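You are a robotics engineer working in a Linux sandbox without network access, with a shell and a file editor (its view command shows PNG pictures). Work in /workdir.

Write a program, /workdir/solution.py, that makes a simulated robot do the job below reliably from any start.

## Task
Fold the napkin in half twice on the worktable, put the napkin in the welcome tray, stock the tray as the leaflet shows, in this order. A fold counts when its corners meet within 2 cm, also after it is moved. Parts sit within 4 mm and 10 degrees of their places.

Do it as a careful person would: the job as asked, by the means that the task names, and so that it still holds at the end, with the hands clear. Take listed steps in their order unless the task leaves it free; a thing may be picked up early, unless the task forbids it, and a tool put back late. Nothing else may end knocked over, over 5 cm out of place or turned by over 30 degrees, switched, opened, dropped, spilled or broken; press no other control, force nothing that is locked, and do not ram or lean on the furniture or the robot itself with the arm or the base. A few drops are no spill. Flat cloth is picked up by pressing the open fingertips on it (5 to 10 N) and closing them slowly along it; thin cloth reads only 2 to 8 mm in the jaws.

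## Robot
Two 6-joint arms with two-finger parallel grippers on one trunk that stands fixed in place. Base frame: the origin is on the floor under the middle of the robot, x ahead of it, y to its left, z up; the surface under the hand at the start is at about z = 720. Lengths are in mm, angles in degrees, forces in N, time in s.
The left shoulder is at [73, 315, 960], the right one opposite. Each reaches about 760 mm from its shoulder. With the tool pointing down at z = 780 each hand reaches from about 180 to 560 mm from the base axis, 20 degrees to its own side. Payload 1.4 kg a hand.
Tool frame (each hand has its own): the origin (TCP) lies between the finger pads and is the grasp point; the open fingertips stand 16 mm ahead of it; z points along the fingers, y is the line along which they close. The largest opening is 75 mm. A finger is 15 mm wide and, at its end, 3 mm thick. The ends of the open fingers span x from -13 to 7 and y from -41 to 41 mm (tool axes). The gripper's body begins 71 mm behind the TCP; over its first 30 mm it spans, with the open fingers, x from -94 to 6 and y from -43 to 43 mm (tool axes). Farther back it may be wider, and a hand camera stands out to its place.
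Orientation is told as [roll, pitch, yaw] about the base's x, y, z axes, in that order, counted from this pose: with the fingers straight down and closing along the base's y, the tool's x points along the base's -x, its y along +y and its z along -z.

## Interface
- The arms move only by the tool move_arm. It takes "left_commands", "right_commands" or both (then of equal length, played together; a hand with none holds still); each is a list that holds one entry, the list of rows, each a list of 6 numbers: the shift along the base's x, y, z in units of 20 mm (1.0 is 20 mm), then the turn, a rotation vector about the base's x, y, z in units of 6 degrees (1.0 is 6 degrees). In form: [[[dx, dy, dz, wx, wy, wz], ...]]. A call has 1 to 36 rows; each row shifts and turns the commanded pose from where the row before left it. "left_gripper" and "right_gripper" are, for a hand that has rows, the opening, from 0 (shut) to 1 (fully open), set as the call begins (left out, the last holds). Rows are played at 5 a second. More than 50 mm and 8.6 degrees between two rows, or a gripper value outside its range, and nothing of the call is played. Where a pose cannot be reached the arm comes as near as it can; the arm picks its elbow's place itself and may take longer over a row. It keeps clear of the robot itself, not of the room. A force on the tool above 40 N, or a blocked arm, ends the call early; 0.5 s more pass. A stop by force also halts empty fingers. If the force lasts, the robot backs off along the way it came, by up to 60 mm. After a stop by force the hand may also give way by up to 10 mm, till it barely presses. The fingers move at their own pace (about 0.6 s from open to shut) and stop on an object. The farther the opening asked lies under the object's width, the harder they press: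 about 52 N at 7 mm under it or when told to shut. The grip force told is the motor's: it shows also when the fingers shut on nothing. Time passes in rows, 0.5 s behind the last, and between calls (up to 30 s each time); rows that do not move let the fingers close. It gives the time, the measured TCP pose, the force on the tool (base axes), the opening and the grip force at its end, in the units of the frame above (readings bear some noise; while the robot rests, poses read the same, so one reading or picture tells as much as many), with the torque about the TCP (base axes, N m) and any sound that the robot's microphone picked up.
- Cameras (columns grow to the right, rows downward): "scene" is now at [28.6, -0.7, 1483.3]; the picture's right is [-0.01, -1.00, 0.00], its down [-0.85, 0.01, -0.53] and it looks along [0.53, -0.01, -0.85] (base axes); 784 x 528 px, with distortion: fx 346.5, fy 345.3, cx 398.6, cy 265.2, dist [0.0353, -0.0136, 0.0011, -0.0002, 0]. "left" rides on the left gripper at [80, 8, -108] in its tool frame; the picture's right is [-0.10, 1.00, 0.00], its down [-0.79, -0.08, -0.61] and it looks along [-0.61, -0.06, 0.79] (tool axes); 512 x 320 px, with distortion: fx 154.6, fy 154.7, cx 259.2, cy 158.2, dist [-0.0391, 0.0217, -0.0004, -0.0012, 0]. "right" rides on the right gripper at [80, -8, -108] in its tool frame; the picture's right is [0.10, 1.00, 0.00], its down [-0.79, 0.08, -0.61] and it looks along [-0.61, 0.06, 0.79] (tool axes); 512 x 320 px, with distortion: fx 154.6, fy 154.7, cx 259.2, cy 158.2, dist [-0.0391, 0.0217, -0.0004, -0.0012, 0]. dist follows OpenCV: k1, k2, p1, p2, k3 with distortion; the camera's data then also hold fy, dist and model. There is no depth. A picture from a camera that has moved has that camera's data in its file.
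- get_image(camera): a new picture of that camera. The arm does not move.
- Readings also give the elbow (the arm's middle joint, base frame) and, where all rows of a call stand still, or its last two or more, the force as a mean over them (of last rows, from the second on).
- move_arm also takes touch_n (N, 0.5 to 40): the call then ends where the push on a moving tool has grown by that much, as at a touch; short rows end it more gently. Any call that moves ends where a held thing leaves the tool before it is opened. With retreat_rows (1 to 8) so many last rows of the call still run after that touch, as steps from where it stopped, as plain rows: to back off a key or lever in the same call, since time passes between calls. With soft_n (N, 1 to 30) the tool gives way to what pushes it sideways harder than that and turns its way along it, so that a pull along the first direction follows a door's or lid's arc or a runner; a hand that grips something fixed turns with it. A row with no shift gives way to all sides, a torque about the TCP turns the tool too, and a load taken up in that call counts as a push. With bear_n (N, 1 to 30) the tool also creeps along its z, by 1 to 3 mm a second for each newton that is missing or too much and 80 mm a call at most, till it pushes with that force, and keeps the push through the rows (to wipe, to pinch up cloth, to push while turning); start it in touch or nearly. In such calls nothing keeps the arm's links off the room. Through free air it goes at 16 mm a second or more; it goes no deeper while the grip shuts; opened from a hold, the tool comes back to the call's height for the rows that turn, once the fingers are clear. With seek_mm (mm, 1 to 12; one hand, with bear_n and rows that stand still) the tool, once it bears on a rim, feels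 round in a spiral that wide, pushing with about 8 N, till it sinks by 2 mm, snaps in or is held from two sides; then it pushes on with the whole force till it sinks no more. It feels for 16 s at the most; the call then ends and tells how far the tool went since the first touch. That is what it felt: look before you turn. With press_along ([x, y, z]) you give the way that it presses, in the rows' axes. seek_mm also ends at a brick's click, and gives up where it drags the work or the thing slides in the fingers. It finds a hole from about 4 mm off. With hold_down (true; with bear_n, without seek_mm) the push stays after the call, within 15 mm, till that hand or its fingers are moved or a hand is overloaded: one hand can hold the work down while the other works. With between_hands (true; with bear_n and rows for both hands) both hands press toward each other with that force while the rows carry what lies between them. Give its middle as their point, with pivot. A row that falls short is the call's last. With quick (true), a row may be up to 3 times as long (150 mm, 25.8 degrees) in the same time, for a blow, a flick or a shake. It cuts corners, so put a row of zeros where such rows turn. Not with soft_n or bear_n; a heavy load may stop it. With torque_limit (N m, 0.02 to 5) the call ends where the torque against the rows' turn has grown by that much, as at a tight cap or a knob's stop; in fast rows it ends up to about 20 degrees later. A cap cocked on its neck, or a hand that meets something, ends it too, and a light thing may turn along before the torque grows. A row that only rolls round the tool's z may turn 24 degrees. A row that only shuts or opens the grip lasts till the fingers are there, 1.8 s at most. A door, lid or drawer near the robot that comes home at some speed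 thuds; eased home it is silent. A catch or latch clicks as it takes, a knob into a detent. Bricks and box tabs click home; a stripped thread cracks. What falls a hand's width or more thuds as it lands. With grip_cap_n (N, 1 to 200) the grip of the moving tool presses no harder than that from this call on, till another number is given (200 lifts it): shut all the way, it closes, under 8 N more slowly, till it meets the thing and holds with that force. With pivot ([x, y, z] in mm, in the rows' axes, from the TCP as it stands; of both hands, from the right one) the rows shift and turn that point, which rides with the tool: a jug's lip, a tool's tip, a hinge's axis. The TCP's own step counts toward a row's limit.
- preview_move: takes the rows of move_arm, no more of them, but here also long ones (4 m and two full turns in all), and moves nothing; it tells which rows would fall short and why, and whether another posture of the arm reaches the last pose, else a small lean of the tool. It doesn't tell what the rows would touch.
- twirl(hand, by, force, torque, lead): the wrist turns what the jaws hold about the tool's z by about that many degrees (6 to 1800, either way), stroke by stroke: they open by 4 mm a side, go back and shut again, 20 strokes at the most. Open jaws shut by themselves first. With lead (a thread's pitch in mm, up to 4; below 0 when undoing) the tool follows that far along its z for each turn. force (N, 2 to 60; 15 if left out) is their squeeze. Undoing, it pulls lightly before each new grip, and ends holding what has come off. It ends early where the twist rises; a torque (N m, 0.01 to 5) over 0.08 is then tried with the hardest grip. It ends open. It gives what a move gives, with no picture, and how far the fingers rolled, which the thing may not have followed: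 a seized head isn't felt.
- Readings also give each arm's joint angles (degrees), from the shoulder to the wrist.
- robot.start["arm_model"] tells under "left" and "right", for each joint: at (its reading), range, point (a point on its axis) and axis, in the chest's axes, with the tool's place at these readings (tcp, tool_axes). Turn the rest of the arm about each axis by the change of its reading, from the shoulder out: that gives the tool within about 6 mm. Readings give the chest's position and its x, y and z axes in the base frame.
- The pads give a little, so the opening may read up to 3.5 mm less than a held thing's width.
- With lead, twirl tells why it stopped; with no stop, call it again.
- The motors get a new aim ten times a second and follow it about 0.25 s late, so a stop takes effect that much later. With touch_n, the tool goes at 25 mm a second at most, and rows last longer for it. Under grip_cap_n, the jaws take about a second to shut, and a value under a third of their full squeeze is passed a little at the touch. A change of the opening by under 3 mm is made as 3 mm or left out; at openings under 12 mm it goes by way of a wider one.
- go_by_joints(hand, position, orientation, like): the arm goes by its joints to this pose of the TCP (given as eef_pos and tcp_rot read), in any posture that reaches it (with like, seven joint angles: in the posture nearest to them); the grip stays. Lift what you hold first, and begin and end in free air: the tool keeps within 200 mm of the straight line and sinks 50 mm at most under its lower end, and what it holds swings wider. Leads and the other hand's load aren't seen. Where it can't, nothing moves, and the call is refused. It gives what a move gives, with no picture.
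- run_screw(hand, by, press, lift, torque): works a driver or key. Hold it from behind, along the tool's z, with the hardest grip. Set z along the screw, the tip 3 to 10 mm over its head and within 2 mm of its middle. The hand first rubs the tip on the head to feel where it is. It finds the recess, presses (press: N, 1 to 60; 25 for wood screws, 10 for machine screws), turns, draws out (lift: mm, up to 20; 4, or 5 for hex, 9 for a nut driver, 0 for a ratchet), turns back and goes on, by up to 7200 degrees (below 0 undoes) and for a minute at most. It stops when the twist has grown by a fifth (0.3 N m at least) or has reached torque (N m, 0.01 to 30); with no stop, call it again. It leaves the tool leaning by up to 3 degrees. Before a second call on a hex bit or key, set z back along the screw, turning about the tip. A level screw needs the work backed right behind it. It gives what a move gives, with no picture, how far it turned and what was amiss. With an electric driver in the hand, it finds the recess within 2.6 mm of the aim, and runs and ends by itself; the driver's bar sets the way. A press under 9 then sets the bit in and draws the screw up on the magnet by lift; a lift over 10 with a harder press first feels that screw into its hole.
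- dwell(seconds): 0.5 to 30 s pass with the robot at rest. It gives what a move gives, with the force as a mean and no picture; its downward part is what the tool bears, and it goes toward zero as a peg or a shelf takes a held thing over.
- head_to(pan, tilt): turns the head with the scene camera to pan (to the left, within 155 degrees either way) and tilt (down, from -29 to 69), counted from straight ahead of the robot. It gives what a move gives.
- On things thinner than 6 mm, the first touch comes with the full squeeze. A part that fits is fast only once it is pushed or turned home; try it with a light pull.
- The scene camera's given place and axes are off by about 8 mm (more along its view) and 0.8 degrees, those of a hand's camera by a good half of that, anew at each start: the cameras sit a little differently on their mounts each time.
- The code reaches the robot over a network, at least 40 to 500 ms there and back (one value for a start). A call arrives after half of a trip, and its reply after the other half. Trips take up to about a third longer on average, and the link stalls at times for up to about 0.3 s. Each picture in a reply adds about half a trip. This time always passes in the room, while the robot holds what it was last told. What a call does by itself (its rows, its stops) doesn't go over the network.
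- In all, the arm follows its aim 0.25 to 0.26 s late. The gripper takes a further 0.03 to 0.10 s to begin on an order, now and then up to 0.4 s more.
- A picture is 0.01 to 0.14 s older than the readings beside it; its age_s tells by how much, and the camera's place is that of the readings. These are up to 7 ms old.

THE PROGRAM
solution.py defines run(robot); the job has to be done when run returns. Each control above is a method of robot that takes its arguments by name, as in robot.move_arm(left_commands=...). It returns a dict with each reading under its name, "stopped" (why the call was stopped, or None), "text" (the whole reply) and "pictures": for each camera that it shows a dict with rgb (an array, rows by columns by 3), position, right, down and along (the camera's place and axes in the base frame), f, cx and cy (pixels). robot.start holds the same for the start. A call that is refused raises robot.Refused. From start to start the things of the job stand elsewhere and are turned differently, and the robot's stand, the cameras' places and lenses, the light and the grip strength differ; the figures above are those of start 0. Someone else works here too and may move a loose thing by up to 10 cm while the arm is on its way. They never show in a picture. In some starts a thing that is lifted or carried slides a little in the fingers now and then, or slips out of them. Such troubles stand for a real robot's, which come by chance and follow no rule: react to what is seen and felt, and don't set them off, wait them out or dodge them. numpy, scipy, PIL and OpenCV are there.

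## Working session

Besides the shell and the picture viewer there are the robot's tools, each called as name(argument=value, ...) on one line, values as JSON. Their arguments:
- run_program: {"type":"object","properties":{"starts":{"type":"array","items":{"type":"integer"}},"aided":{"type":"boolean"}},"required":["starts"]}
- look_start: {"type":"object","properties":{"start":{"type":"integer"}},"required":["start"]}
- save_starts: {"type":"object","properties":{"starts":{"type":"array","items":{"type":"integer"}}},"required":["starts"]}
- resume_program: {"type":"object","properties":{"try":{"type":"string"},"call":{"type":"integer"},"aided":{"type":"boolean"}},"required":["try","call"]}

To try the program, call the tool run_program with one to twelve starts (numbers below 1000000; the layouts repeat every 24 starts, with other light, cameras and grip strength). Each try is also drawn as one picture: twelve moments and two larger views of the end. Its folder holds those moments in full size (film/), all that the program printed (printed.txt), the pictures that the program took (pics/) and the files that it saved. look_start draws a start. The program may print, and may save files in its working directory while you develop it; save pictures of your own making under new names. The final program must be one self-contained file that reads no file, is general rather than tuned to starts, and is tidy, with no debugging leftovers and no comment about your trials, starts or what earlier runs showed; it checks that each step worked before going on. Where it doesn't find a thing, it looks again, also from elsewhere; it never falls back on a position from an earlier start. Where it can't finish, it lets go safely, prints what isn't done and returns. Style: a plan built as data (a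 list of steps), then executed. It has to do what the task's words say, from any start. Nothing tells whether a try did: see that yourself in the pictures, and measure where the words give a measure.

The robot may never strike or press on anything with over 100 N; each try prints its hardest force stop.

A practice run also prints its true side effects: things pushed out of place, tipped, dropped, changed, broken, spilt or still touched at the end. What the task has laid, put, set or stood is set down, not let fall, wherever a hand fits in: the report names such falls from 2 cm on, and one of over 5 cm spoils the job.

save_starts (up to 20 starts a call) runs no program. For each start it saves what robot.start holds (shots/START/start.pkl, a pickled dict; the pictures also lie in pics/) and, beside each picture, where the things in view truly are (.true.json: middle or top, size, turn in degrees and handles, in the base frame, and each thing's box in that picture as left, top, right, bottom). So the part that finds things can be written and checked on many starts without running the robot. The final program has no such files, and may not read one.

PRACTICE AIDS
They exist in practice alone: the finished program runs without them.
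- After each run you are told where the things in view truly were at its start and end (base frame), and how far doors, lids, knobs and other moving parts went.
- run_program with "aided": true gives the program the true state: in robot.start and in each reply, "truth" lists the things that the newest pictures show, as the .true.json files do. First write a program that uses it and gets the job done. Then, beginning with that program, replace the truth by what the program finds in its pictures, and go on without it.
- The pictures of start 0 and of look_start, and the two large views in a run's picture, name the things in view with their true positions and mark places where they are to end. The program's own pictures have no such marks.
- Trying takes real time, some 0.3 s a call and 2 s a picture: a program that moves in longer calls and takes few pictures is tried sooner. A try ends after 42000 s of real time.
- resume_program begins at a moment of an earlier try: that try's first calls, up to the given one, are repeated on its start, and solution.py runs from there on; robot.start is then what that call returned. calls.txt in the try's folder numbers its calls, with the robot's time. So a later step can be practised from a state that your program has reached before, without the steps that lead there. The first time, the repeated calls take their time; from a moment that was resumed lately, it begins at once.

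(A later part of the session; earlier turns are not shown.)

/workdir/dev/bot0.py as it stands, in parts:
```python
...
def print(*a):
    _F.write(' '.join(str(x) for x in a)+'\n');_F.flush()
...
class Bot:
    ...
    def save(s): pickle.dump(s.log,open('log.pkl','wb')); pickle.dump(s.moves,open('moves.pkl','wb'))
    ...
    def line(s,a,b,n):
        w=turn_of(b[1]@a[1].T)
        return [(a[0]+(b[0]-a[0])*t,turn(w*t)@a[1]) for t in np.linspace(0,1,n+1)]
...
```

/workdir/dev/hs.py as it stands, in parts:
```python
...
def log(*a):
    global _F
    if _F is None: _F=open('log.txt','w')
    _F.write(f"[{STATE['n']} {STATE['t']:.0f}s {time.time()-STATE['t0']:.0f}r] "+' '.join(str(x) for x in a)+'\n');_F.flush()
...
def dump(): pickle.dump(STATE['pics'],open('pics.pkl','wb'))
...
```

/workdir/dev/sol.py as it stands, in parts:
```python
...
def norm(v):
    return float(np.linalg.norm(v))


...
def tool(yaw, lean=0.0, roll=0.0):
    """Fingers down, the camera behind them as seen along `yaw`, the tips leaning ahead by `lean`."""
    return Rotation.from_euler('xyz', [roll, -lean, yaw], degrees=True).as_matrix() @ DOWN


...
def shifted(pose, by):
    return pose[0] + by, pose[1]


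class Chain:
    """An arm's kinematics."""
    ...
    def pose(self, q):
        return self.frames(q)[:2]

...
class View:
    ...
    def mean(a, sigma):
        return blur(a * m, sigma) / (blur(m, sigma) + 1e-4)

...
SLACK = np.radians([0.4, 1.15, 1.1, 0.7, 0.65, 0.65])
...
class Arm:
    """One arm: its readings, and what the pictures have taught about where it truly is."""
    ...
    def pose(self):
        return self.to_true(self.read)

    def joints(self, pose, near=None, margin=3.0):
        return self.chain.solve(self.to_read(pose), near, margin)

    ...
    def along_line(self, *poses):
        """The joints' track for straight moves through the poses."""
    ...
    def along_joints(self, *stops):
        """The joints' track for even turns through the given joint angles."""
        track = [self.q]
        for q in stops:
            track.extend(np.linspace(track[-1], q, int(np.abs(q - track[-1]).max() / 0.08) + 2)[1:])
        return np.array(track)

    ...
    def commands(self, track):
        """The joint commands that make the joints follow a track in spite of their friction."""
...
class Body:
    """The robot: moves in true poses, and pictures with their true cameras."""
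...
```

```bash
cd /workdir; d=$(ls -d runs/*|tail -1); echo $d; cut -c1-200 $d/log.txt
```

```text
runs/006_start18
[3 7s 7r] map off [-5.  -4.9  0. ]
[4 13s 12r] err [-1.  -2.5 -1.5]
[5 13s 15r]   look left fit 0.84 innov [ 3.7 -4.7 -6.6] [ 0.4 -2.6 -0.4] resid [ 0. -0. -0.] at [404.3 152.9 894.9] [-27.1   2.1   1.6] mount [0. 0. 0.]
[8 20s 21r] settled [-0.  -0.1 -0.3]
[9 20s 22r]   look left fit 0.83 innov [-0.4 -0.9 -0.8] [ 0.2 -0.1 -0.2] resid [-0.  -0.1 -0.1] at [392.7 157.5 899.2] [-25.1  -0.1   0.1] mount [-2.9  3.3  0.5]
[10 24s 25r] err [-0.6  1.1 -0.8]
[11 24s 27r]   look left fit 0.67 innov [-0.2  0.3 -0.1] [-0.3 -0.1  0.3] resid [-0.  0. -0.] at [397.3 140.7 849.7] [-69.1   0.   -0.2] mount [-2.4  3.3  0.6]
[12 26s 29r] settled [ 0.2  0.1 -0.7]
[13 26s 30r]   look left fit 0.76 innov [-0.3 -1.  -0.4] [-0.   0.2  0. ] resid [-0.  -0.1 -0. ] at [396.6 138.9 849. ] [-70.2  -0.2  -0.1] mount [-2.1  3.4  0.7]
[14 32s 35r] err [1.1 1.  1.8]
[15 32s 36r]   look left fit 0.82 innov [-1.7 -0.4 -2.4] [ 0.3 -0.3 -0.3] resid [-0. -0. -0.] at [457.  140.8 849.9] [19.5  0.5  0.3] mount [-2.2  3.3  0.7]
[15 32s 36r] settled [-0.   0.8 -0.1]
[16 32s 38r]   look left fit 0.83 innov [-0.  -0.5  0.1] [0.1 0.  0. ] resid [-0. -0. -0.] at [456.8 140.5 849.6] [19.5  0.5  0.3] mount [-2.3  3.3  0.3]
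[18 45s 48r] err [3.3 0.1 2.1]
[19 45s 51r]   look right fit 0.83 innov [1.3 3.8 1.8] [-0.5  1.1 -2.9] resid [ 0. -0.  0.] at [401.4 -80.5 902.3] [21.9 -1.2 -0.1] mount [0. 0. 0.]
[22 52s 57r] settled [ 1.  -2.3  0.8]
[23 52s 58r]   look right fit 0.89 innov [-0.8  1.  -0.1] [0.  0.  0.1] resid [-0.   0.1 -0. ] at [397.2 -81.3 900.6] [24.9 -0.1 -0.1] mount [0. 0. 0.]
[24 56s 62r] err [-3.6 -4.6 -0.6]
[25 56s 63r]   look right fit 0.77 innov [-2.2 -3.3  0.7] [-0.4  0.1 -0.3] resid [-0. -0.  0.] at [394.6 -66.6 841. ] [69.6 -1.1  0.2] mount [ 4.  -0.5 -9. ]
[28 61s 68r] settled [3.7 2.6 3.4]
[29 61s 69r]   look right fit 0.87 innov [ 0.4  0.5 -1. ] [-0.1  0.2  0. ] resid [ 0.  0. -0.] at [400.6 -57.  852.8] [70.   0.6 -0.5] mount [ 4.  -0.6 -8.5]
[30 67s 74r] err [ 1.6 -1.6  2.6]
[31 67s 75r]   look right fit 0.79 innov [-0.1 -0.1 -2.4] [-0.5 -0.4 -0.3] resid [-0.  0. -0.] at [459.  -63.2 850.8] [-20.5   0.7  -0.4] mount [ 3.9 -0.6 -8.6]
[34 72s 79r] settled [ 1.9  2.7 -1.1]
[35 72s 81r]   look right fit 0.80 innov [ 1.4 -1.9  0.2] [-0.2  0.1 -0.4] resid [ 0.2 -0.2 -0. ] at [459.3 -59.8 850. ] [-20.6   0.    0.3] mount [ 3.5 -0.2 -7.6]
[37 76s 85r]   look right fit 0.80 innov [ 1.5 -2.   0.8] [0.8 0.4 0.5] resid [ 0.  -0.1  0. ] at [496.3 -32.2 792.4] [30.1  8.4  0.7] mount [ 3.5 -0.2 -7.7]
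[41 81s 95r]   look right fit 0.85 innov [ 0.3  0.2 -1.7] [-0.   0.2 -0. ] resid [ 0.  -0.  -0.1] at [493.  -32.  786.7] [30.2  7.7 -0.1] mount [ 3.5 -0.2 -7.5]
[43 85s 99r]    stopped stopped in row 1 (right hand): the force on the tool changed by as much as was asked; the commanded pose now lies on the row's line, as far along as the tool got
[43 85s 99r] touch True [492.4 -32.7 785.7] [-1.  -0.5 -0.2]
[44 85s 100r]   look right fit 0.78 innov [-0.7 -0.4  0.4] [ 0.1 -0.1  0.2] resid [-0.1 -0.1 -0.1] at [491.9 -32.7 786.4] [30.4  7.5 -0. ] mount [ 3.5 -0.2 -7.5]
[45 91s 104r] grip 0.0 32.8 [495.9 -30.3 776.2] [-4.6 -2.9  1.2]
[46 91s 105r]   look right fit 0.89 innov [0.4 0.9 1.1] [0. 0. 0.] resid [-0.   0.1  0.1] at [496.3 -29.4 777.2] [30.3  8.2  0. ] mount [ 3.5 -0.2 -7.5]
[47 91s 107r] NAP [456.0, 40.0, 742.0] 0.2 [[462.0, 38.0, 720.0], [503.0, -40.0, 725.0], [401.0, 6.0, 721.0], [464.0, 132.0, 721.0]]
[48 95s 114r] lift [426.3  17.9 779.8] 0.0 [ 5.7  5.2 -1.4]
[49 95s 116r] NAP [447.0, 49.0, 738.0] 0.22 [[462.0, 38.0, 720.0], [504.0, -38.0, 726.0], [417.0, -2.0, 721.0], [464.0, 132.0, 722.0]]
[50 98s 122r] lift [431.5  20.1 879.1] 0.0 [-4.9 -4.7 -2. ]
[51 98s 123r] NAP [447.0, 49.0, 738.0] 0.22 [[462.0, 38.0, 720.0], [504.0, -38.0, 726.0], [418.0, -2.0, 721.0], [464.0, 132.0, 722.0]]
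[52 101s 126r] lift [426.9  18.9 940. ] 0.0 [4.9 4.2 1.7]
[53 101s 127r] NAP [447.0, 49.0, 738.0] 0.22 [[462.0, 38.0, 720.0], [504.0, -38.0, 726.0], [418.0, -2.0, 721.0], [464.0, 132.0, 722.0]]
[54 104s 129r] lift [ 428.9   20.9 1038.8] 0.0 [3.2 2.7 3.2]
[55 104s 130r] NAP [447.0, 49.0, 738.0] 0.22 [[462.0, 38.0, 720.0], [504.0, -38.0, 726.0], [418.0, -2.0, 721.0], [464.0, 132.0, 722.0]]
[56 108s 133r] lift [ 430.9   22.  1118.6] 0.0 [3.6 2.9 2.8]
[57 108s 134r] NAP [447.0, 49.0, 738.0] 0.22 [[462.0, 38.0, 720.0], [504.0, -38.0, 726.0], [418.0, -2.0, 721.0], [464.0, 132.0, 722.0]]
[58 108s 135r]   look right fit 0.00 innov [0. 0. 0.] [0. 0. 0.] resid [0. 0. 0.] at [ 430.9   22.  1118.6] [30.7 53.9 -0.5] mount [ 3.5 -0.2 -7.5]
[60 115s 142r]   look left fit 0.83 innov [-3.2 -1.4  3.5] [0.2 0.1 1.1] resid [-0. -0.  0.] at [330.8 259.7 900.4] [-47.5  49.9   0. ] mount [-2.3  3.3  0.3]
```

```bash
cd /workdir
cat > solution.py <<'E'
import sys; sys.path.insert(0,'/workdir/dev')
from hs import *
@guarded
def run(robot):
    b=Body(robot); L,R=b.arms; rng=np.random.default_rng(0); rec=[]
    def play(tr,tag,**k):
        pre={a:(a.q.copy(),a.lag.copy(),a.commands(t[[0,-1]])[-1]) for a,t in tr.items()}
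        lags={}
        oc=Arm.commands
        def cm(self,t):
            c=oc(self,t); lags[self]=c; return c
        Arm.commands=cm; b.play(tr,**k); Arm.commands=oc
        for a,t in tr.items(): rec.append((a.name,tag,t[-1],pre[a][0],pre[a][1],lags[a][-1],a.q.copy(),a.lag.copy()))
    for i in range(14):
        G={a:(np.array([rng.uniform(330,500),a.side*rng.uniform(150,400),rng.uniform(880,900)]),tool(rng.uniform(-40,40),rng.uniform(0,30))) for a in b.arms}
        Q={a:a.joints(g) for a,g in G.items()}
        if any(q is None for q in Q.values()): continue
        play({a:a.along_joints(q) for a,q in Q.items()},'far',rest=1)
        for k in range(3): play({a:np.array([a.q,q]) for a,q in Q.items()},'fix',rest=1,pace=12)
        play({a:np.array([a.q,a.q]) for a,q in Q.items()},'rest',rest=1)
        play({a:a.along_line(shifted(g,-30*Z)) for a,g in G.items()},'down',rest=1,pace=10)
    pickle.dump(rec,open('rec.pkl','wb'))
E
cat > dev/t5.py <<'E'
import sys,pickle,glob; sys.path.insert(0,'/workdir/dev')
from sol import *
from PIL import Image,ImageDraw
np.set_printoptions(precision=2,suppress=True,linewidth=190)
am=pickle.load(open('/workdir/shots/0/start.pkl','rb'))['arm_model']
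W=Image.new('RGB',(1500,1000),'white');D=ImageDraw.Draw(W);row=0
for f in sorted(glob.glob(sys.argv[1]+'*/rec.pkl')):
  rec=pickle.load(open(f,'rb'))
  for h in('left','right'):
    c=Chain(am[h],np.array([0,0,960.])); r=[x for x in rec if x[0]==h]
    E=np.array([norm(c.pose(x[2])[0]-c.pose(x[6])[0]) for x in r]).reshape(-1,6); print(f,h,'mean err',E.mean(0),'max',E.max(0))
    for j in range(6):
        ox,oy=125+250*j,125+250*row
        D.line([ox-120,oy,ox+120,oy],fill='gray');D.line([ox,oy-120,ox,oy+120],fill='gray')
        s=np.degrees(SLACK[j])
        for v in(-1,1): D.line([ox-120,oy+v*s*60,ox+120,oy+v*s*60],fill=(200,200,200))
        for x in r:
            dq=np.degrees(x[6][j]-x[3][j]); lag=np.degrees(x[5][j]-x[6][j]); u=np.sign(dq)*np.sqrt(min(abs(dq),3))*66
            D.ellipse([ox+u-2,oy-60*lag-2,ox+u+2,oy-60*lag+2],fill=dict(far='red',fix='blue',rest='green',down='orange')[x[1]])
    row+=1
W.save('dev/a.png')
E
```

```text
(no output)
```

run_program(starts=[18,8])

```text
start 18: the program ran to its end; ended at 151 s after 84 calls; force stops 0; side effects: none; picture: runs/007_start18/film.png
truly, at the start (base frame, mm): napkin middle [457.0, 40.0, 742.0], its own corners [[462.0, 38.0, 720.0], [503.0, -40.0, 725.0], [401.0, 6.0, 721.0], [464.0, 132.0, 721.0]], 20% lying open; worktable top [660.0, -5.0, 720.0], turned -90.0 degrees; welcome tray top [477.0, -402.0, 726.0], turned 14.0 degrees; welcome tray middle [462.0, -341.0, 734.0], turned 14.0 degrees; schnapps flask middle [398.0, 492.0, 740.0], turned 4.0 degrees; cranberry jam jar middle [559.0, 401.0, 753.0], turned 155.0 degrees; apricot jam jar middle [326.0, 255.0, 753.0], turned -78.0 degrees; little honey jar middle [495.0, 294.0, 753.0], turned -88.0 degrees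; pewter cup middle [492.0, 374.0, 751.0], turned -88.0 degrees; pewter cup middle [601.0, 328.0, 751.0], turned -132.0 degrees; souvenir cow bell middle [420.0, 291.0, 757.0], turned -88.0 degrees; wooden heart middle [339.0, 343.0, 759.0], turned 8.0 degrees; pantry board middle [458.0, 332.0, 724.0], turned -88.0 degrees
truly, at the end (base frame, mm): napkin middle [457.0, 40.0, 742.0], its own corners [[462.0, 38.0, 720.0], [503.0, -40.0, 725.0], [401.0, 6.0, 721.0], [464.0, 132.0, 721.0]], 20% lying open; worktable top [660.0, -5.0, 720.0], turned -90.0 degrees; welcome tray top [477.0, -402.0, 726.0], turned 14.0 degrees; welcome tray middle [462.0, -341.0, 734.0], turned 14.0 degrees; schnapps flask middle [398.0, 492.0, 740.0], turned 4.0 degrees; cranberry jam jar middle [559.0, 401.0, 753.0], turned 155.0 degrees; apricot jam jar middle [326.0, 255.0, 753.0], turned -78.0 degrees; little honey jar middle [495.0, 294.0, 753.0], turned -88.0 degrees; pewter cup middle [492.0, 374.0, 751.0], turned -88.0 degrees; pewter cup middle [601.0, 328.0, 751.0], turned -132.0 degrees; souvenir cow bell middle [420.0, 291.0, 757.0], turned -88.0 degrees; wooden heart middle [339.0, 343.0, 759.0], turned 8.0 degrees; pantry board middle [458.0, 332.0, 724.0], turned -88.0 degrees

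start 8: the program ran to its end; ended at 133 s after 84 calls; force stops 0; side effects: none; picture: runs/007_start8/film.png
truly, at the start (base frame, mm): napkin middle [457.0, -110.0, 742.0], its own corners [[462.0, -112.0, 720.0], [503.0, -190.0, 725.0], [401.0, -144.0, 721.0], [464.0, -18.0, 721.0]], 20% lying open; worktable top [660.0, -155.0, 720.0], turned -90.0 degrees; welcome tray top [424.0, -521.0, 726.0], turned -109.0 degrees; welcome tray middle [484.0, -542.0, 734.0], turned -109.0 degrees; schnapps flask middle [545.0, 251.0, 790.0], turned -126.0 degrees; cranberry jam jar middle [601.0, 118.0, 753.0], turned 89.0 degrees; apricot jam jar middle [313.0, 124.0, 753.0], turned -146.0 degrees; little honey jar middle [595.0, 184.0, 753.0], turned -83.0 degrees; pewter cup middle [263.0, 209.0, 736.0], turned -89.0 degrees; pewter cup middle [462.0, 259.0, 751.0], turned -26.0 degrees; souvenir cow bell middle [420.0, 140.0, 757.0], turned -90.0 degrees; wooden heart middle [370.0, 313.0, 730.0], turned 179.0 degrees; pantry board middle [460.0, 180.0, 724.0], turned -90.0 degrees
truly, at the end (base frame, mm): napkin middle [457.0, -110.0, 742.0], its own corners [[462.0, -112.0, 720.0], [503.0, -190.0, 725.0], [401.0, -144.0, 721.0], [464.0, -18.0, 721.0]], 20% lying open; worktable top [660.0, -155.0, 720.0], turned -90.0 degrees; welcome tray top [424.0, -521.0, 726.0], turned -109.0 degrees; welcome tray middle [484.0, -542.0, 734.0], turned -109.0 degrees; schnapps flask middle [545.0, 251.0, 790.0], turned -126.0 degrees; cranberry jam jar middle [601.0, 118.0, 753.0], turned 89.0 degrees; apricot jam jar middle [313.0, 124.0, 753.0], turned -146.0 degrees; little honey jar middle [595.0, 184.0, 753.0], turned -83.0 degrees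; pewter cup middle [263.0, 209.0, 736.0], turned -89.0 degrees; pewter cup middle [462.0, 259.0, 751.0], turned -26.0 degrees; souvenir cow bell middle [420.0, 140.0, 757.0], turned -90.0 degrees; wooden heart middle [370.0, 313.0, 730.0], turned 179.0 degrees; pantry board middle [460.0, 180.0, 724.0], turned -90.0 degrees
```

```bash
cd /workdir; python3 dev/t5.py runs/007
```

```text
runs/007_start18/rec.pkl left mean err [2.76 2.16 1.74 2.08 0.3  1.81] max [7.51 6.76 3.29 3.32 0.64 4.11]
runs/007_start18/rec.pkl right mean err [2.64 2.24 2.44 2.05 0.4  2.21] max [6.15 4.82 4.4  4.2  0.77 4.22]
runs/007_start8/rec.pkl left mean err [3.88 2.56 2.66 2.17 0.38 2.04] max [7.38 6.37 5.09 5.52 2.21 3.51]
runs/007_start8/rec.pkl right mean err [2.36 1.61 1.67 1.8  0.25 2.  ] max [3.74 3.58 3.89 3.4  0.9  3.98]
```

View /workdir/dev/a.png

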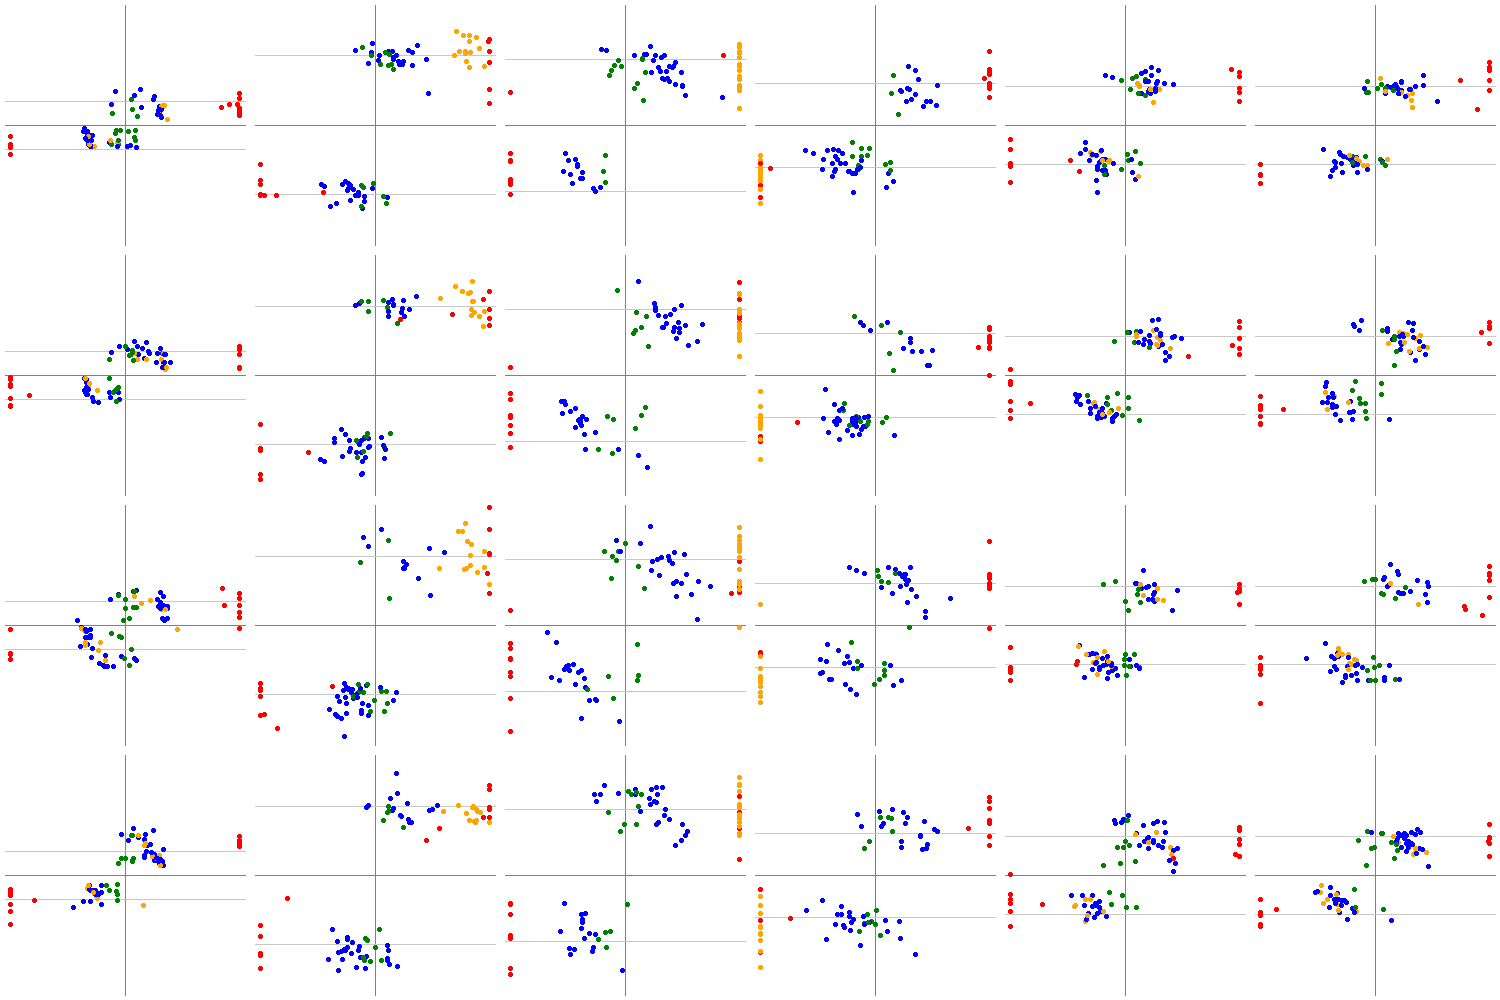

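```bash
cd /workdir; cat > dev/t6.py <<'E'
import sys,pickle,glob; sys.path.insert(0,'/workdir/dev')
from sol import *
np.set_printoptions(precision=2,suppress=True,linewidth=190)
rec=[]
for f in sorted(glob.glob(sys.argv[1]+'*/rec.pkl')): rec+=pickle.load(open(f,'rb'))
for j in range(6):
    A=np.degrees([[x[2][j]-x[3][j],x[4][j],x[5][j]-x[3][j]-x[4][j],x[6][j]-x[3][j],x[5][j]-x[6][j]] for x in rec]); tag=np.array([x[1] for x in rec])
    want,l0,dc,dq,l1=A.T; s=np.sign(want); act=abs(want)>.04
    out=f'J{j+1} '
    for name,m in (('far',(tag=='far')&(abs(want)>2)),('down',(tag=='down')&(abs(want)>1)),('rev',(tag=='fix')&act&(s*l0<0)),('same',(tag=='fix')&act&(s*l0>0.6*np.degrees(SLACK[j]))),('held',(tag=='fix')&~act)):
        if m.sum()>3: out+=f'| {name} n{m.sum()} lag {np.mean((s*l1)[m]):.2f}±{np.std((s*l1)[m]):.2f} dlag {np.mean((s*(l1-l0))[m]):.2f}±{np.std((s*(l1-l0))[m]):.2f} '
    print(out)
    m=(tag=='fix')&act&(s*l0>0.6*np.degrees(SLACK[j])); o=np.argsort(abs(want[m]))[::max(1,m.sum()//11)]
    print('   same want',abs(want[m])[o],'got',(s*dq)[m][o])
E
python3 dev/t6.py runs/007
```

```text
J1 | far n55 lag 0.35±0.18 dlag 0.37±0.29 | rev n102 lag 0.24±0.10 dlag 0.49±0.09 | same n40 lag 0.54±0.12 dlag -0.01±0.09 | held n25 lag -0.04±0.35 dlag 0.02±0.11 
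   same want [0.04 0.05 0.05 0.06 0.07 0.09 0.09 0.11 0.12 0.12 0.14 0.19 0.23 0.44] got [-0.01  0.07  0.13  0.02  0.1   0.02  0.04  0.15  0.12  0.03  0.23  0.07  0.4   0.61]
J2 | far n48 lag 1.17±0.32 dlag 1.31±1.15 | down n55 lag 1.16±0.23 dlag 1.48±1.10 | rev n65 lag 1.10±0.20 dlag 2.12±0.22 | same n66 lag 1.31±0.17 dlag -0.01±0.15 | held n37 lag -0.03±1.14 dlag 0.01±0.08 
   same want [0.05 0.06 0.08 0.1  0.13 0.15 0.17 0.21 0.29 0.4  0.51] got [-0.04 -0.03  0.19 -0.01  0.37 -0.04  0.03  0.04  0.04  0.76  0.68]
J3 | far n56 lag 0.81±0.43 dlag 1.10±0.99 | down n56 lag 0.98±0.35 dlag 0.70±0.90 | rev n117 lag 0.89±0.31 dlag 1.68±0.31 | same n40 lag 1.10±0.24 dlag -0.16±0.24 | held n11 lag 0.05±0.93 dlag -0.05±0.28 
   same want [0.04 0.06 0.09 0.11 0.15 0.18 0.19 0.19 0.2  0.22 0.32 0.5  0.55 0.73] got [-0.22  0.22  0.26  0.58  0.38 -0.1   0.06 -0.11  0.19  0.47  0.22  0.74  0.72  1.25]
J4 | far n54 lag 0.75±0.29 dlag 1.19±0.76 | down n56 lag 0.86±0.30 dlag 0.65±0.74 | rev n68 lag 0.73±0.23 dlag 1.25±0.24 | same n79 lag 0.73±0.22 dlag -0.14±0.21 | held n21 lag -0.21±0.60 dlag -0.00±0.19 
   same want [0.05 0.07 0.09 0.11 0.12 0.16 0.19 0.2  0.26 0.31 0.45 0.65] got [0.06 0.4  0.3  0.38 0.23 0.31 0.2  0.23 0.86 0.37 0.56 1.06]
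J5 | far n48 lag 0.56±0.24 dlag 0.40±0.59 | rev n80 lag 0.59±0.14 dlag 1.09±0.14 | same n53 lag 0.70±0.18 dlag -0.08±0.17 | held n35 lag 0.06±0.58 dlag 0.06±0.16 
   same want [0.05 0.05 0.06 0.07 0.08 0.09 0.1  0.11 0.13 0.17 0.19 0.25 0.29 0.34] got [ 0.29  0.03 -0.03  0.04  0.14  0.36  0.24  0.33 -0.    0.54  0.16  0.16  0.63  0.17]
J6 | far n52 lag 0.70±0.20 dlag 0.72±0.55 | rev n84 lag 0.60±0.17 dlag 1.10±0.18 | same n57 lag 0.62±0.17 dlag -0.18±0.16 | held n27 lag 0.11±0.56 dlag -0.02±0.18 
   same want [0.04 0.05 0.07 0.12 0.13 0.15 0.2  0.2  0.22 0.26 0.31 0.42] got [-0.    0.07  0.14  0.28  0.16  0.58  0.45  0.64  0.35  0.27  0.46  0.54]
```

```bash
cd /workdir; ls -la . dev dev/src; cat dev/src/a_geometry.py
```

```text
.:
total 36
drwxr-xr-x  7 agent agent 4096 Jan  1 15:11 .
drwxr-xr-x 22 root  root  4096 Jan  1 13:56 ..
drwxr-xr-x  4 agent agent 4096 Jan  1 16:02 dev
drwxr-xr-x  2 agent agent 4096 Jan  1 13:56 pics
drwxr-xr-x 12 agent agent 4096 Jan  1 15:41 runs
drwxr-xr-x 26 agent agent 4096 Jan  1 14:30 shots
-rw-r--r--  1 agent agent 1219 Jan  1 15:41 solution.py
drwxr-xr-x  3 agent agent 4096 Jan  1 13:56 start0

dev:
total 23240
drwxr-xr-x 4 agent agent    4096 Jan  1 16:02 .
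drwxr-xr-x 7 agent agent    4096 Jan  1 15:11 ..
drwxr-xr-x 2 agent agent    4096 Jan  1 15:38 __pycache__
-rw-r--r-- 1 agent agent   32960 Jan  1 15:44 a.png
-rw-r--r-- 1 agent agent 1392267 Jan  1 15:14 b.png
-rw-r--r-- 1 agent agent    3776 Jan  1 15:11 base.py
-rw-r--r-- 1 agent agent    4167 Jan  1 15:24 bot0.py
-rw-r--r-- 1 agent agent     211 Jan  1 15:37 build.py
-rw-r--r-- 1 agent agent     730 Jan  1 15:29 edge.py
-rw-r--r-- 1 agent agent    1238 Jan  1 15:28 fric.py
-rw-r--r-- 1 agent agent     749 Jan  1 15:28 fric2.py
-rw-r--r-- 1 agent agent    1953 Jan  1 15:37 hs.py
-rw-r--r-- 1 agent agent     811 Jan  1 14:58 kin0.py
-rw-r--r-- 1 agent agent 3255009 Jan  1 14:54 m0.png
-rw-r--r-- 1 agent agent 3214468 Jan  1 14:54 m1.png
-rw-r--r-- 1 agent agent 3166487 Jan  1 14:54 m2.png
-rw-r--r-- 1 agent agent 3358368 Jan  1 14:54 m3.png
-rw-r--r-- 1 agent agent     766 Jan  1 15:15 mont.py
-rw-r--r-- 1 agent agent    5422 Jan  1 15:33 o.txt
-rw-r--r-- 1 agent agent     816 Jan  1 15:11 reach.py
-rw-r--r-- 1 agent agent     611 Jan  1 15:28 rect.py
-rw-r--r-- 1 agent agent    8061 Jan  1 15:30 reg.py
-rw-r--r-- 1 agent agent 2301730 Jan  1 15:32 reg19.pkl
-rw-r--r-- 1 agent agent 2301578 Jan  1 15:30 reg2.pkl
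-rw-r--r-- 1 agent agent 2300604 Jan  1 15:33 reg44.pkl
-rw-r--r-- 1 agent agent 2300900 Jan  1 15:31 reg8.pkl
-rw-r--r-- 1 agent agent   27762 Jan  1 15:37 sol.py
drwxr-xr-x 2 agent agent    4096 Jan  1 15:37 src
-rw-r--r-- 1 agent agent     396 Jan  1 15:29 t1.py
-rw-r--r-- 1 agent agent     954 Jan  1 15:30 t2.py
-rw-r--r-- 1 agent agent    1694 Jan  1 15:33 t3.py
-rw-r--r-- 1 agent agent    2036 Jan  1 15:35 t4.py
-rw-r--r-- 1 agent agent    1182 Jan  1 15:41 t5.py
-rw-r--r-- 1 agent agent    1040 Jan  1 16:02 t6.py
-rw-r--r-- 1 agent agent    1438 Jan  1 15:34 tips.py
-rw-r--r-- 1 agent agent   18455 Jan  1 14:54 truth.txt

dev/src:
total 40
drwxr-xr-x 2 agent agent  4096 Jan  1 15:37 .
drwxr-xr-x 4 agent agent  4096 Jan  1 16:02 ..
-rw-r--r-- 1 agent agent  6883 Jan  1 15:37 a_geometry.py
-rw-r--r-- 1 agent agent  8110 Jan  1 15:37 b_table.py
-rw-r--r-- 1 agent agent 12765 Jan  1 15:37 c_arms.py
"""Folds the napkin twice, lays it in the welcome tray and stocks the tray as the leaflet shows.

Lengths are in mm. A pose is a pair (position, rotation matrix). The head camera, levelled on the
table's edges, gives a map of the table top. Hand pictures are matched to that map, which tells
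where the soft arms truly are; all work is done in the frame of that map.
"""
import copy
import itertools
from dataclasses import dataclass, field

import cv2
import numpy as np
from scipy import ndimage
from scipy.optimize import least_squares, minimize
from scipy.spatial.transform import Rotation

# ---------------------------------------------------------------- geometry

X, Y, Z = np.eye(3)
DOWN = np.diag([-1.0, 1.0, -1.0])
JOINTS = [0, 1, 3, 4, 5, 6]


class Trouble(Exception):
    """A step did not work out."""


def norm(v):
    return float(np.linalg.norm(v))


def unit(v):
    v = np.asarray(v, float)
    return v / max(norm(v), 1e-9)


def flat(v):
    return np.array([v[0], v[1], 0.0])


def at_height(p, z):
    return np.array([p[0], p[1], z], float)


def heading(degrees):
    return np.array([np.cos(np.radians(degrees)), np.sin(np.radians(degrees)), 0.0])


def bearing(v):
    return float(np.degrees(np.arctan2(v[1], v[0])))


def wrap(degrees, period=360.0):
    return (degrees + period / 2) % period - period / 2


def turn(vector):
    return cv2.Rodrigues(np.asarray(vector, float))[0]


def turn_of(R):
    return Rotation.from_matrix(R).as_rotvec()


def angle_between(R, S):
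    return float(np.degrees(np.arccos(np.clip((np.trace(R.T @ S) - 1) / 2, -1, 1))))


def tool(yaw, lean=0.0, roll=0.0):
    """Fingers down, the camera behind them as seen along `yaw`, the tips leaning ahead by `lean`."""
    return Rotation.from_euler('xyz', [roll, -lean, yaw], degrees=True).as_matrix() @ DOWN


def blend(a, b, t):
    return a[0] + t * (b[0] - a[0]), turn(t * turn_of(b[1] @ a[1].T)) @ a[1]


def shifted(pose, by):
    return pose[0] + by, pose[1]


class Chain:
    """An arm's kinematics."""

    def __init__(self, model, chest):
        P = np.array(model['point'], float)[JOINTS] + chest
        A = np.array([unit(a) for a in np.array(model['axis'], float)[JOINTS]])
        p = np.array(model['tcp'], float) + chest
        R = Rotation.from_matrix(np.array(model['tool_axes']).T).as_matrix()
        for i, a in enumerate(np.radians(model['at'])[JOINTS]):
            back = turn(-a * A[i])
            P[i + 1:] = P[i] + (P[i + 1:] - P[i]) @ back.T
            A[i + 1:] = A[i + 1:] @ back.T
            p, R = P[i] + back @ (p - P[i]), back @ R
        self.P, self.A, self.p, self.R = P, A, p, R
        self.low, self.high = np.radians(np.array(model['range'])[JOINTS]).T
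        self.base = flat(P[0])

    def frames(self, q):
        """The tool's pose, and a point and the axis of each joint."""
        R, t = np.eye(3), np.zeros(3)
        P, A = np.zeros((6, 3)), np.zeros((6, 3))
        for i in range(6):
            P[i], A[i] = R @ self.P[i] + t, R @ self.A[i]
            R = R @ turn(q[i] * self.A[i])
            t = P[i] - R @ self.P[i]
        return R @ self.p + t, R @ self.R, P, A

    def pose(self, q):
        return self.frames(q)[:2]

    def solve(self, pose, q=None, margin=2.0):
        """Joint angles for a pose, `margin` degrees inside their ranges; None if there are none."""
        p, R = pose
        low, high = self.low + np.radians(margin), self.high - np.radians(margin)
        if q is None:
            q = np.array([np.radians(bearing(p - self.base)) * self.A[0][2], 0.9, 1.1, 0.9, 1.57, 0.0])
            q[5] = np.clip(turn_of(self.pose(q)[1].T @ R)[2] * (self.A[5] @ self.R[:, 2]), -2, 2)
        q = np.clip(q, low, high)
        for _ in range(30):
            at, Rat, P, A = self.frames(q)
            e = np.concatenate([p - at, 200 * cv2.Rodrigues(R @ Rat.T)[0].ravel()])
            if np.abs(e).max() < 0.05:
                return q
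            arm = at - P
            J = np.vstack([(A[:, [1, 2, 0]] * arm[:, [2, 0, 1]] - A[:, [2, 0, 1]] * arm[:, [1, 2, 0]]).T, 200 * A.T])
            dq = np.linalg.solve(J.T @ J + 10 * np.eye(6), J.T @ e)
            new = np.clip(q + dq * min(1, 0.5 / np.abs(dq).max()), low, high)
            if np.abs(new - q).max() < 2e-3 and np.abs(e).max() > 3:
                break
            q = new
        return None


class View:
    """A picture with its camera."""

    def __init__(self, picture):
        self.rgb = picture['rgb']
        self.p = np.array(picture['position'], float)
        axes = np.array([picture['right'], picture['down'], picture['along']], float)
        self.R = Rotation.from_matrix(axes.T).as_matrix()
        self.K = np.array([[picture['f'], 0, picture['cx']], [0, picture['fy'], picture['cy']], [0, 0, 1.0]])
        self.dist = np.array(picture['dist'], float)

    def placed(self, p, R):
        view = copy.copy(self)
        view.p, view.R = p, R
        return view

    def moved(self, shift, spin=np.zeros(3)):
        return self.placed(self.p + shift, turn(spin) @ self.R)

    def project(self, points):
        c = (np.asarray(points, float) - self.p) @ self.R
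        z = np.maximum(c[..., 2], 1e-3)
        x, y = np.clip(c[..., 0] / z, -3, 3), np.clip(c[..., 1] / z, -3, 3)
        k1, k2, p1, p2 = self.dist[:4]
        r2 = np.minimum(x * x + y * y, 4.0)
        g = 1 + k1 * r2 + k2 * r2 * r2
        u = x * g + 2 * p1 * x * y + p2 * (r2 + 2 * x * x)
        v = y * g + p1 * (r2 + 2 * y * y) + 2 * p2 * x * y
        return np.stack([u * self.K[0, 0] + self.K[0, 2], v * self.K[1, 1] + self.K[1, 2]], -1)

    def rays(self, uv):
        uv = np.asarray(uv, float)
        n = cv2.undistortPointsIter(uv.reshape(-1, 1, 2), self.K, self.dist, None, None, (3, 20, 1e-6)).reshape(-1, 2)
        return (np.c_[n, np.ones(len(n))] @ self.R.T).reshape(uv.shape[:-1] + (3,))

    def on_plane(self, uv, z):
        d = self.rays(uv)
        return self.p + d * ((z - self.p[2]) / d[..., 2:])

    def shows(self, uv, pad=2):
        h, w = self.rgb.shape[:2]
        return (uv[..., 0] > pad) & (uv[..., 0] < w - 1 - pad) & (uv[..., 1] > pad) & (uv[..., 1] < h - 1 - pad)


def sample(image, uv):
    grid = uv.astype(np.float32) if uv.ndim == 3 else uv.astype(np.float32).reshape(1, -1, 2)
    out = cv2.remap(image, grid[..., 0], grid[..., 1], cv2.INTER_LINEAR, borderMode=cv2.BORDER_REPLICATE)
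    return out.reshape(uv.shape[:-1] + image.shape[2:])


def blur(image, sigma):
    return cv2.GaussianBlur(np.asarray(image, np.float32), (0, 0), sigma)


def logs(rgb):
    return np.log(rgb.astype(np.float32) + 8)


def disc(radius):
    return cv2.getStructuringElement(cv2.MORPH_ELLIPSE, (2 * radius + 1, 2 * radius + 1))


def grow(mask, radius):
    return cv2.dilate(mask.astype(np.uint8), disc(radius)) > 0


def shrink(mask, radius):
    return cv2.erode(mask.astype(np.uint8), disc(radius)) > 0
```

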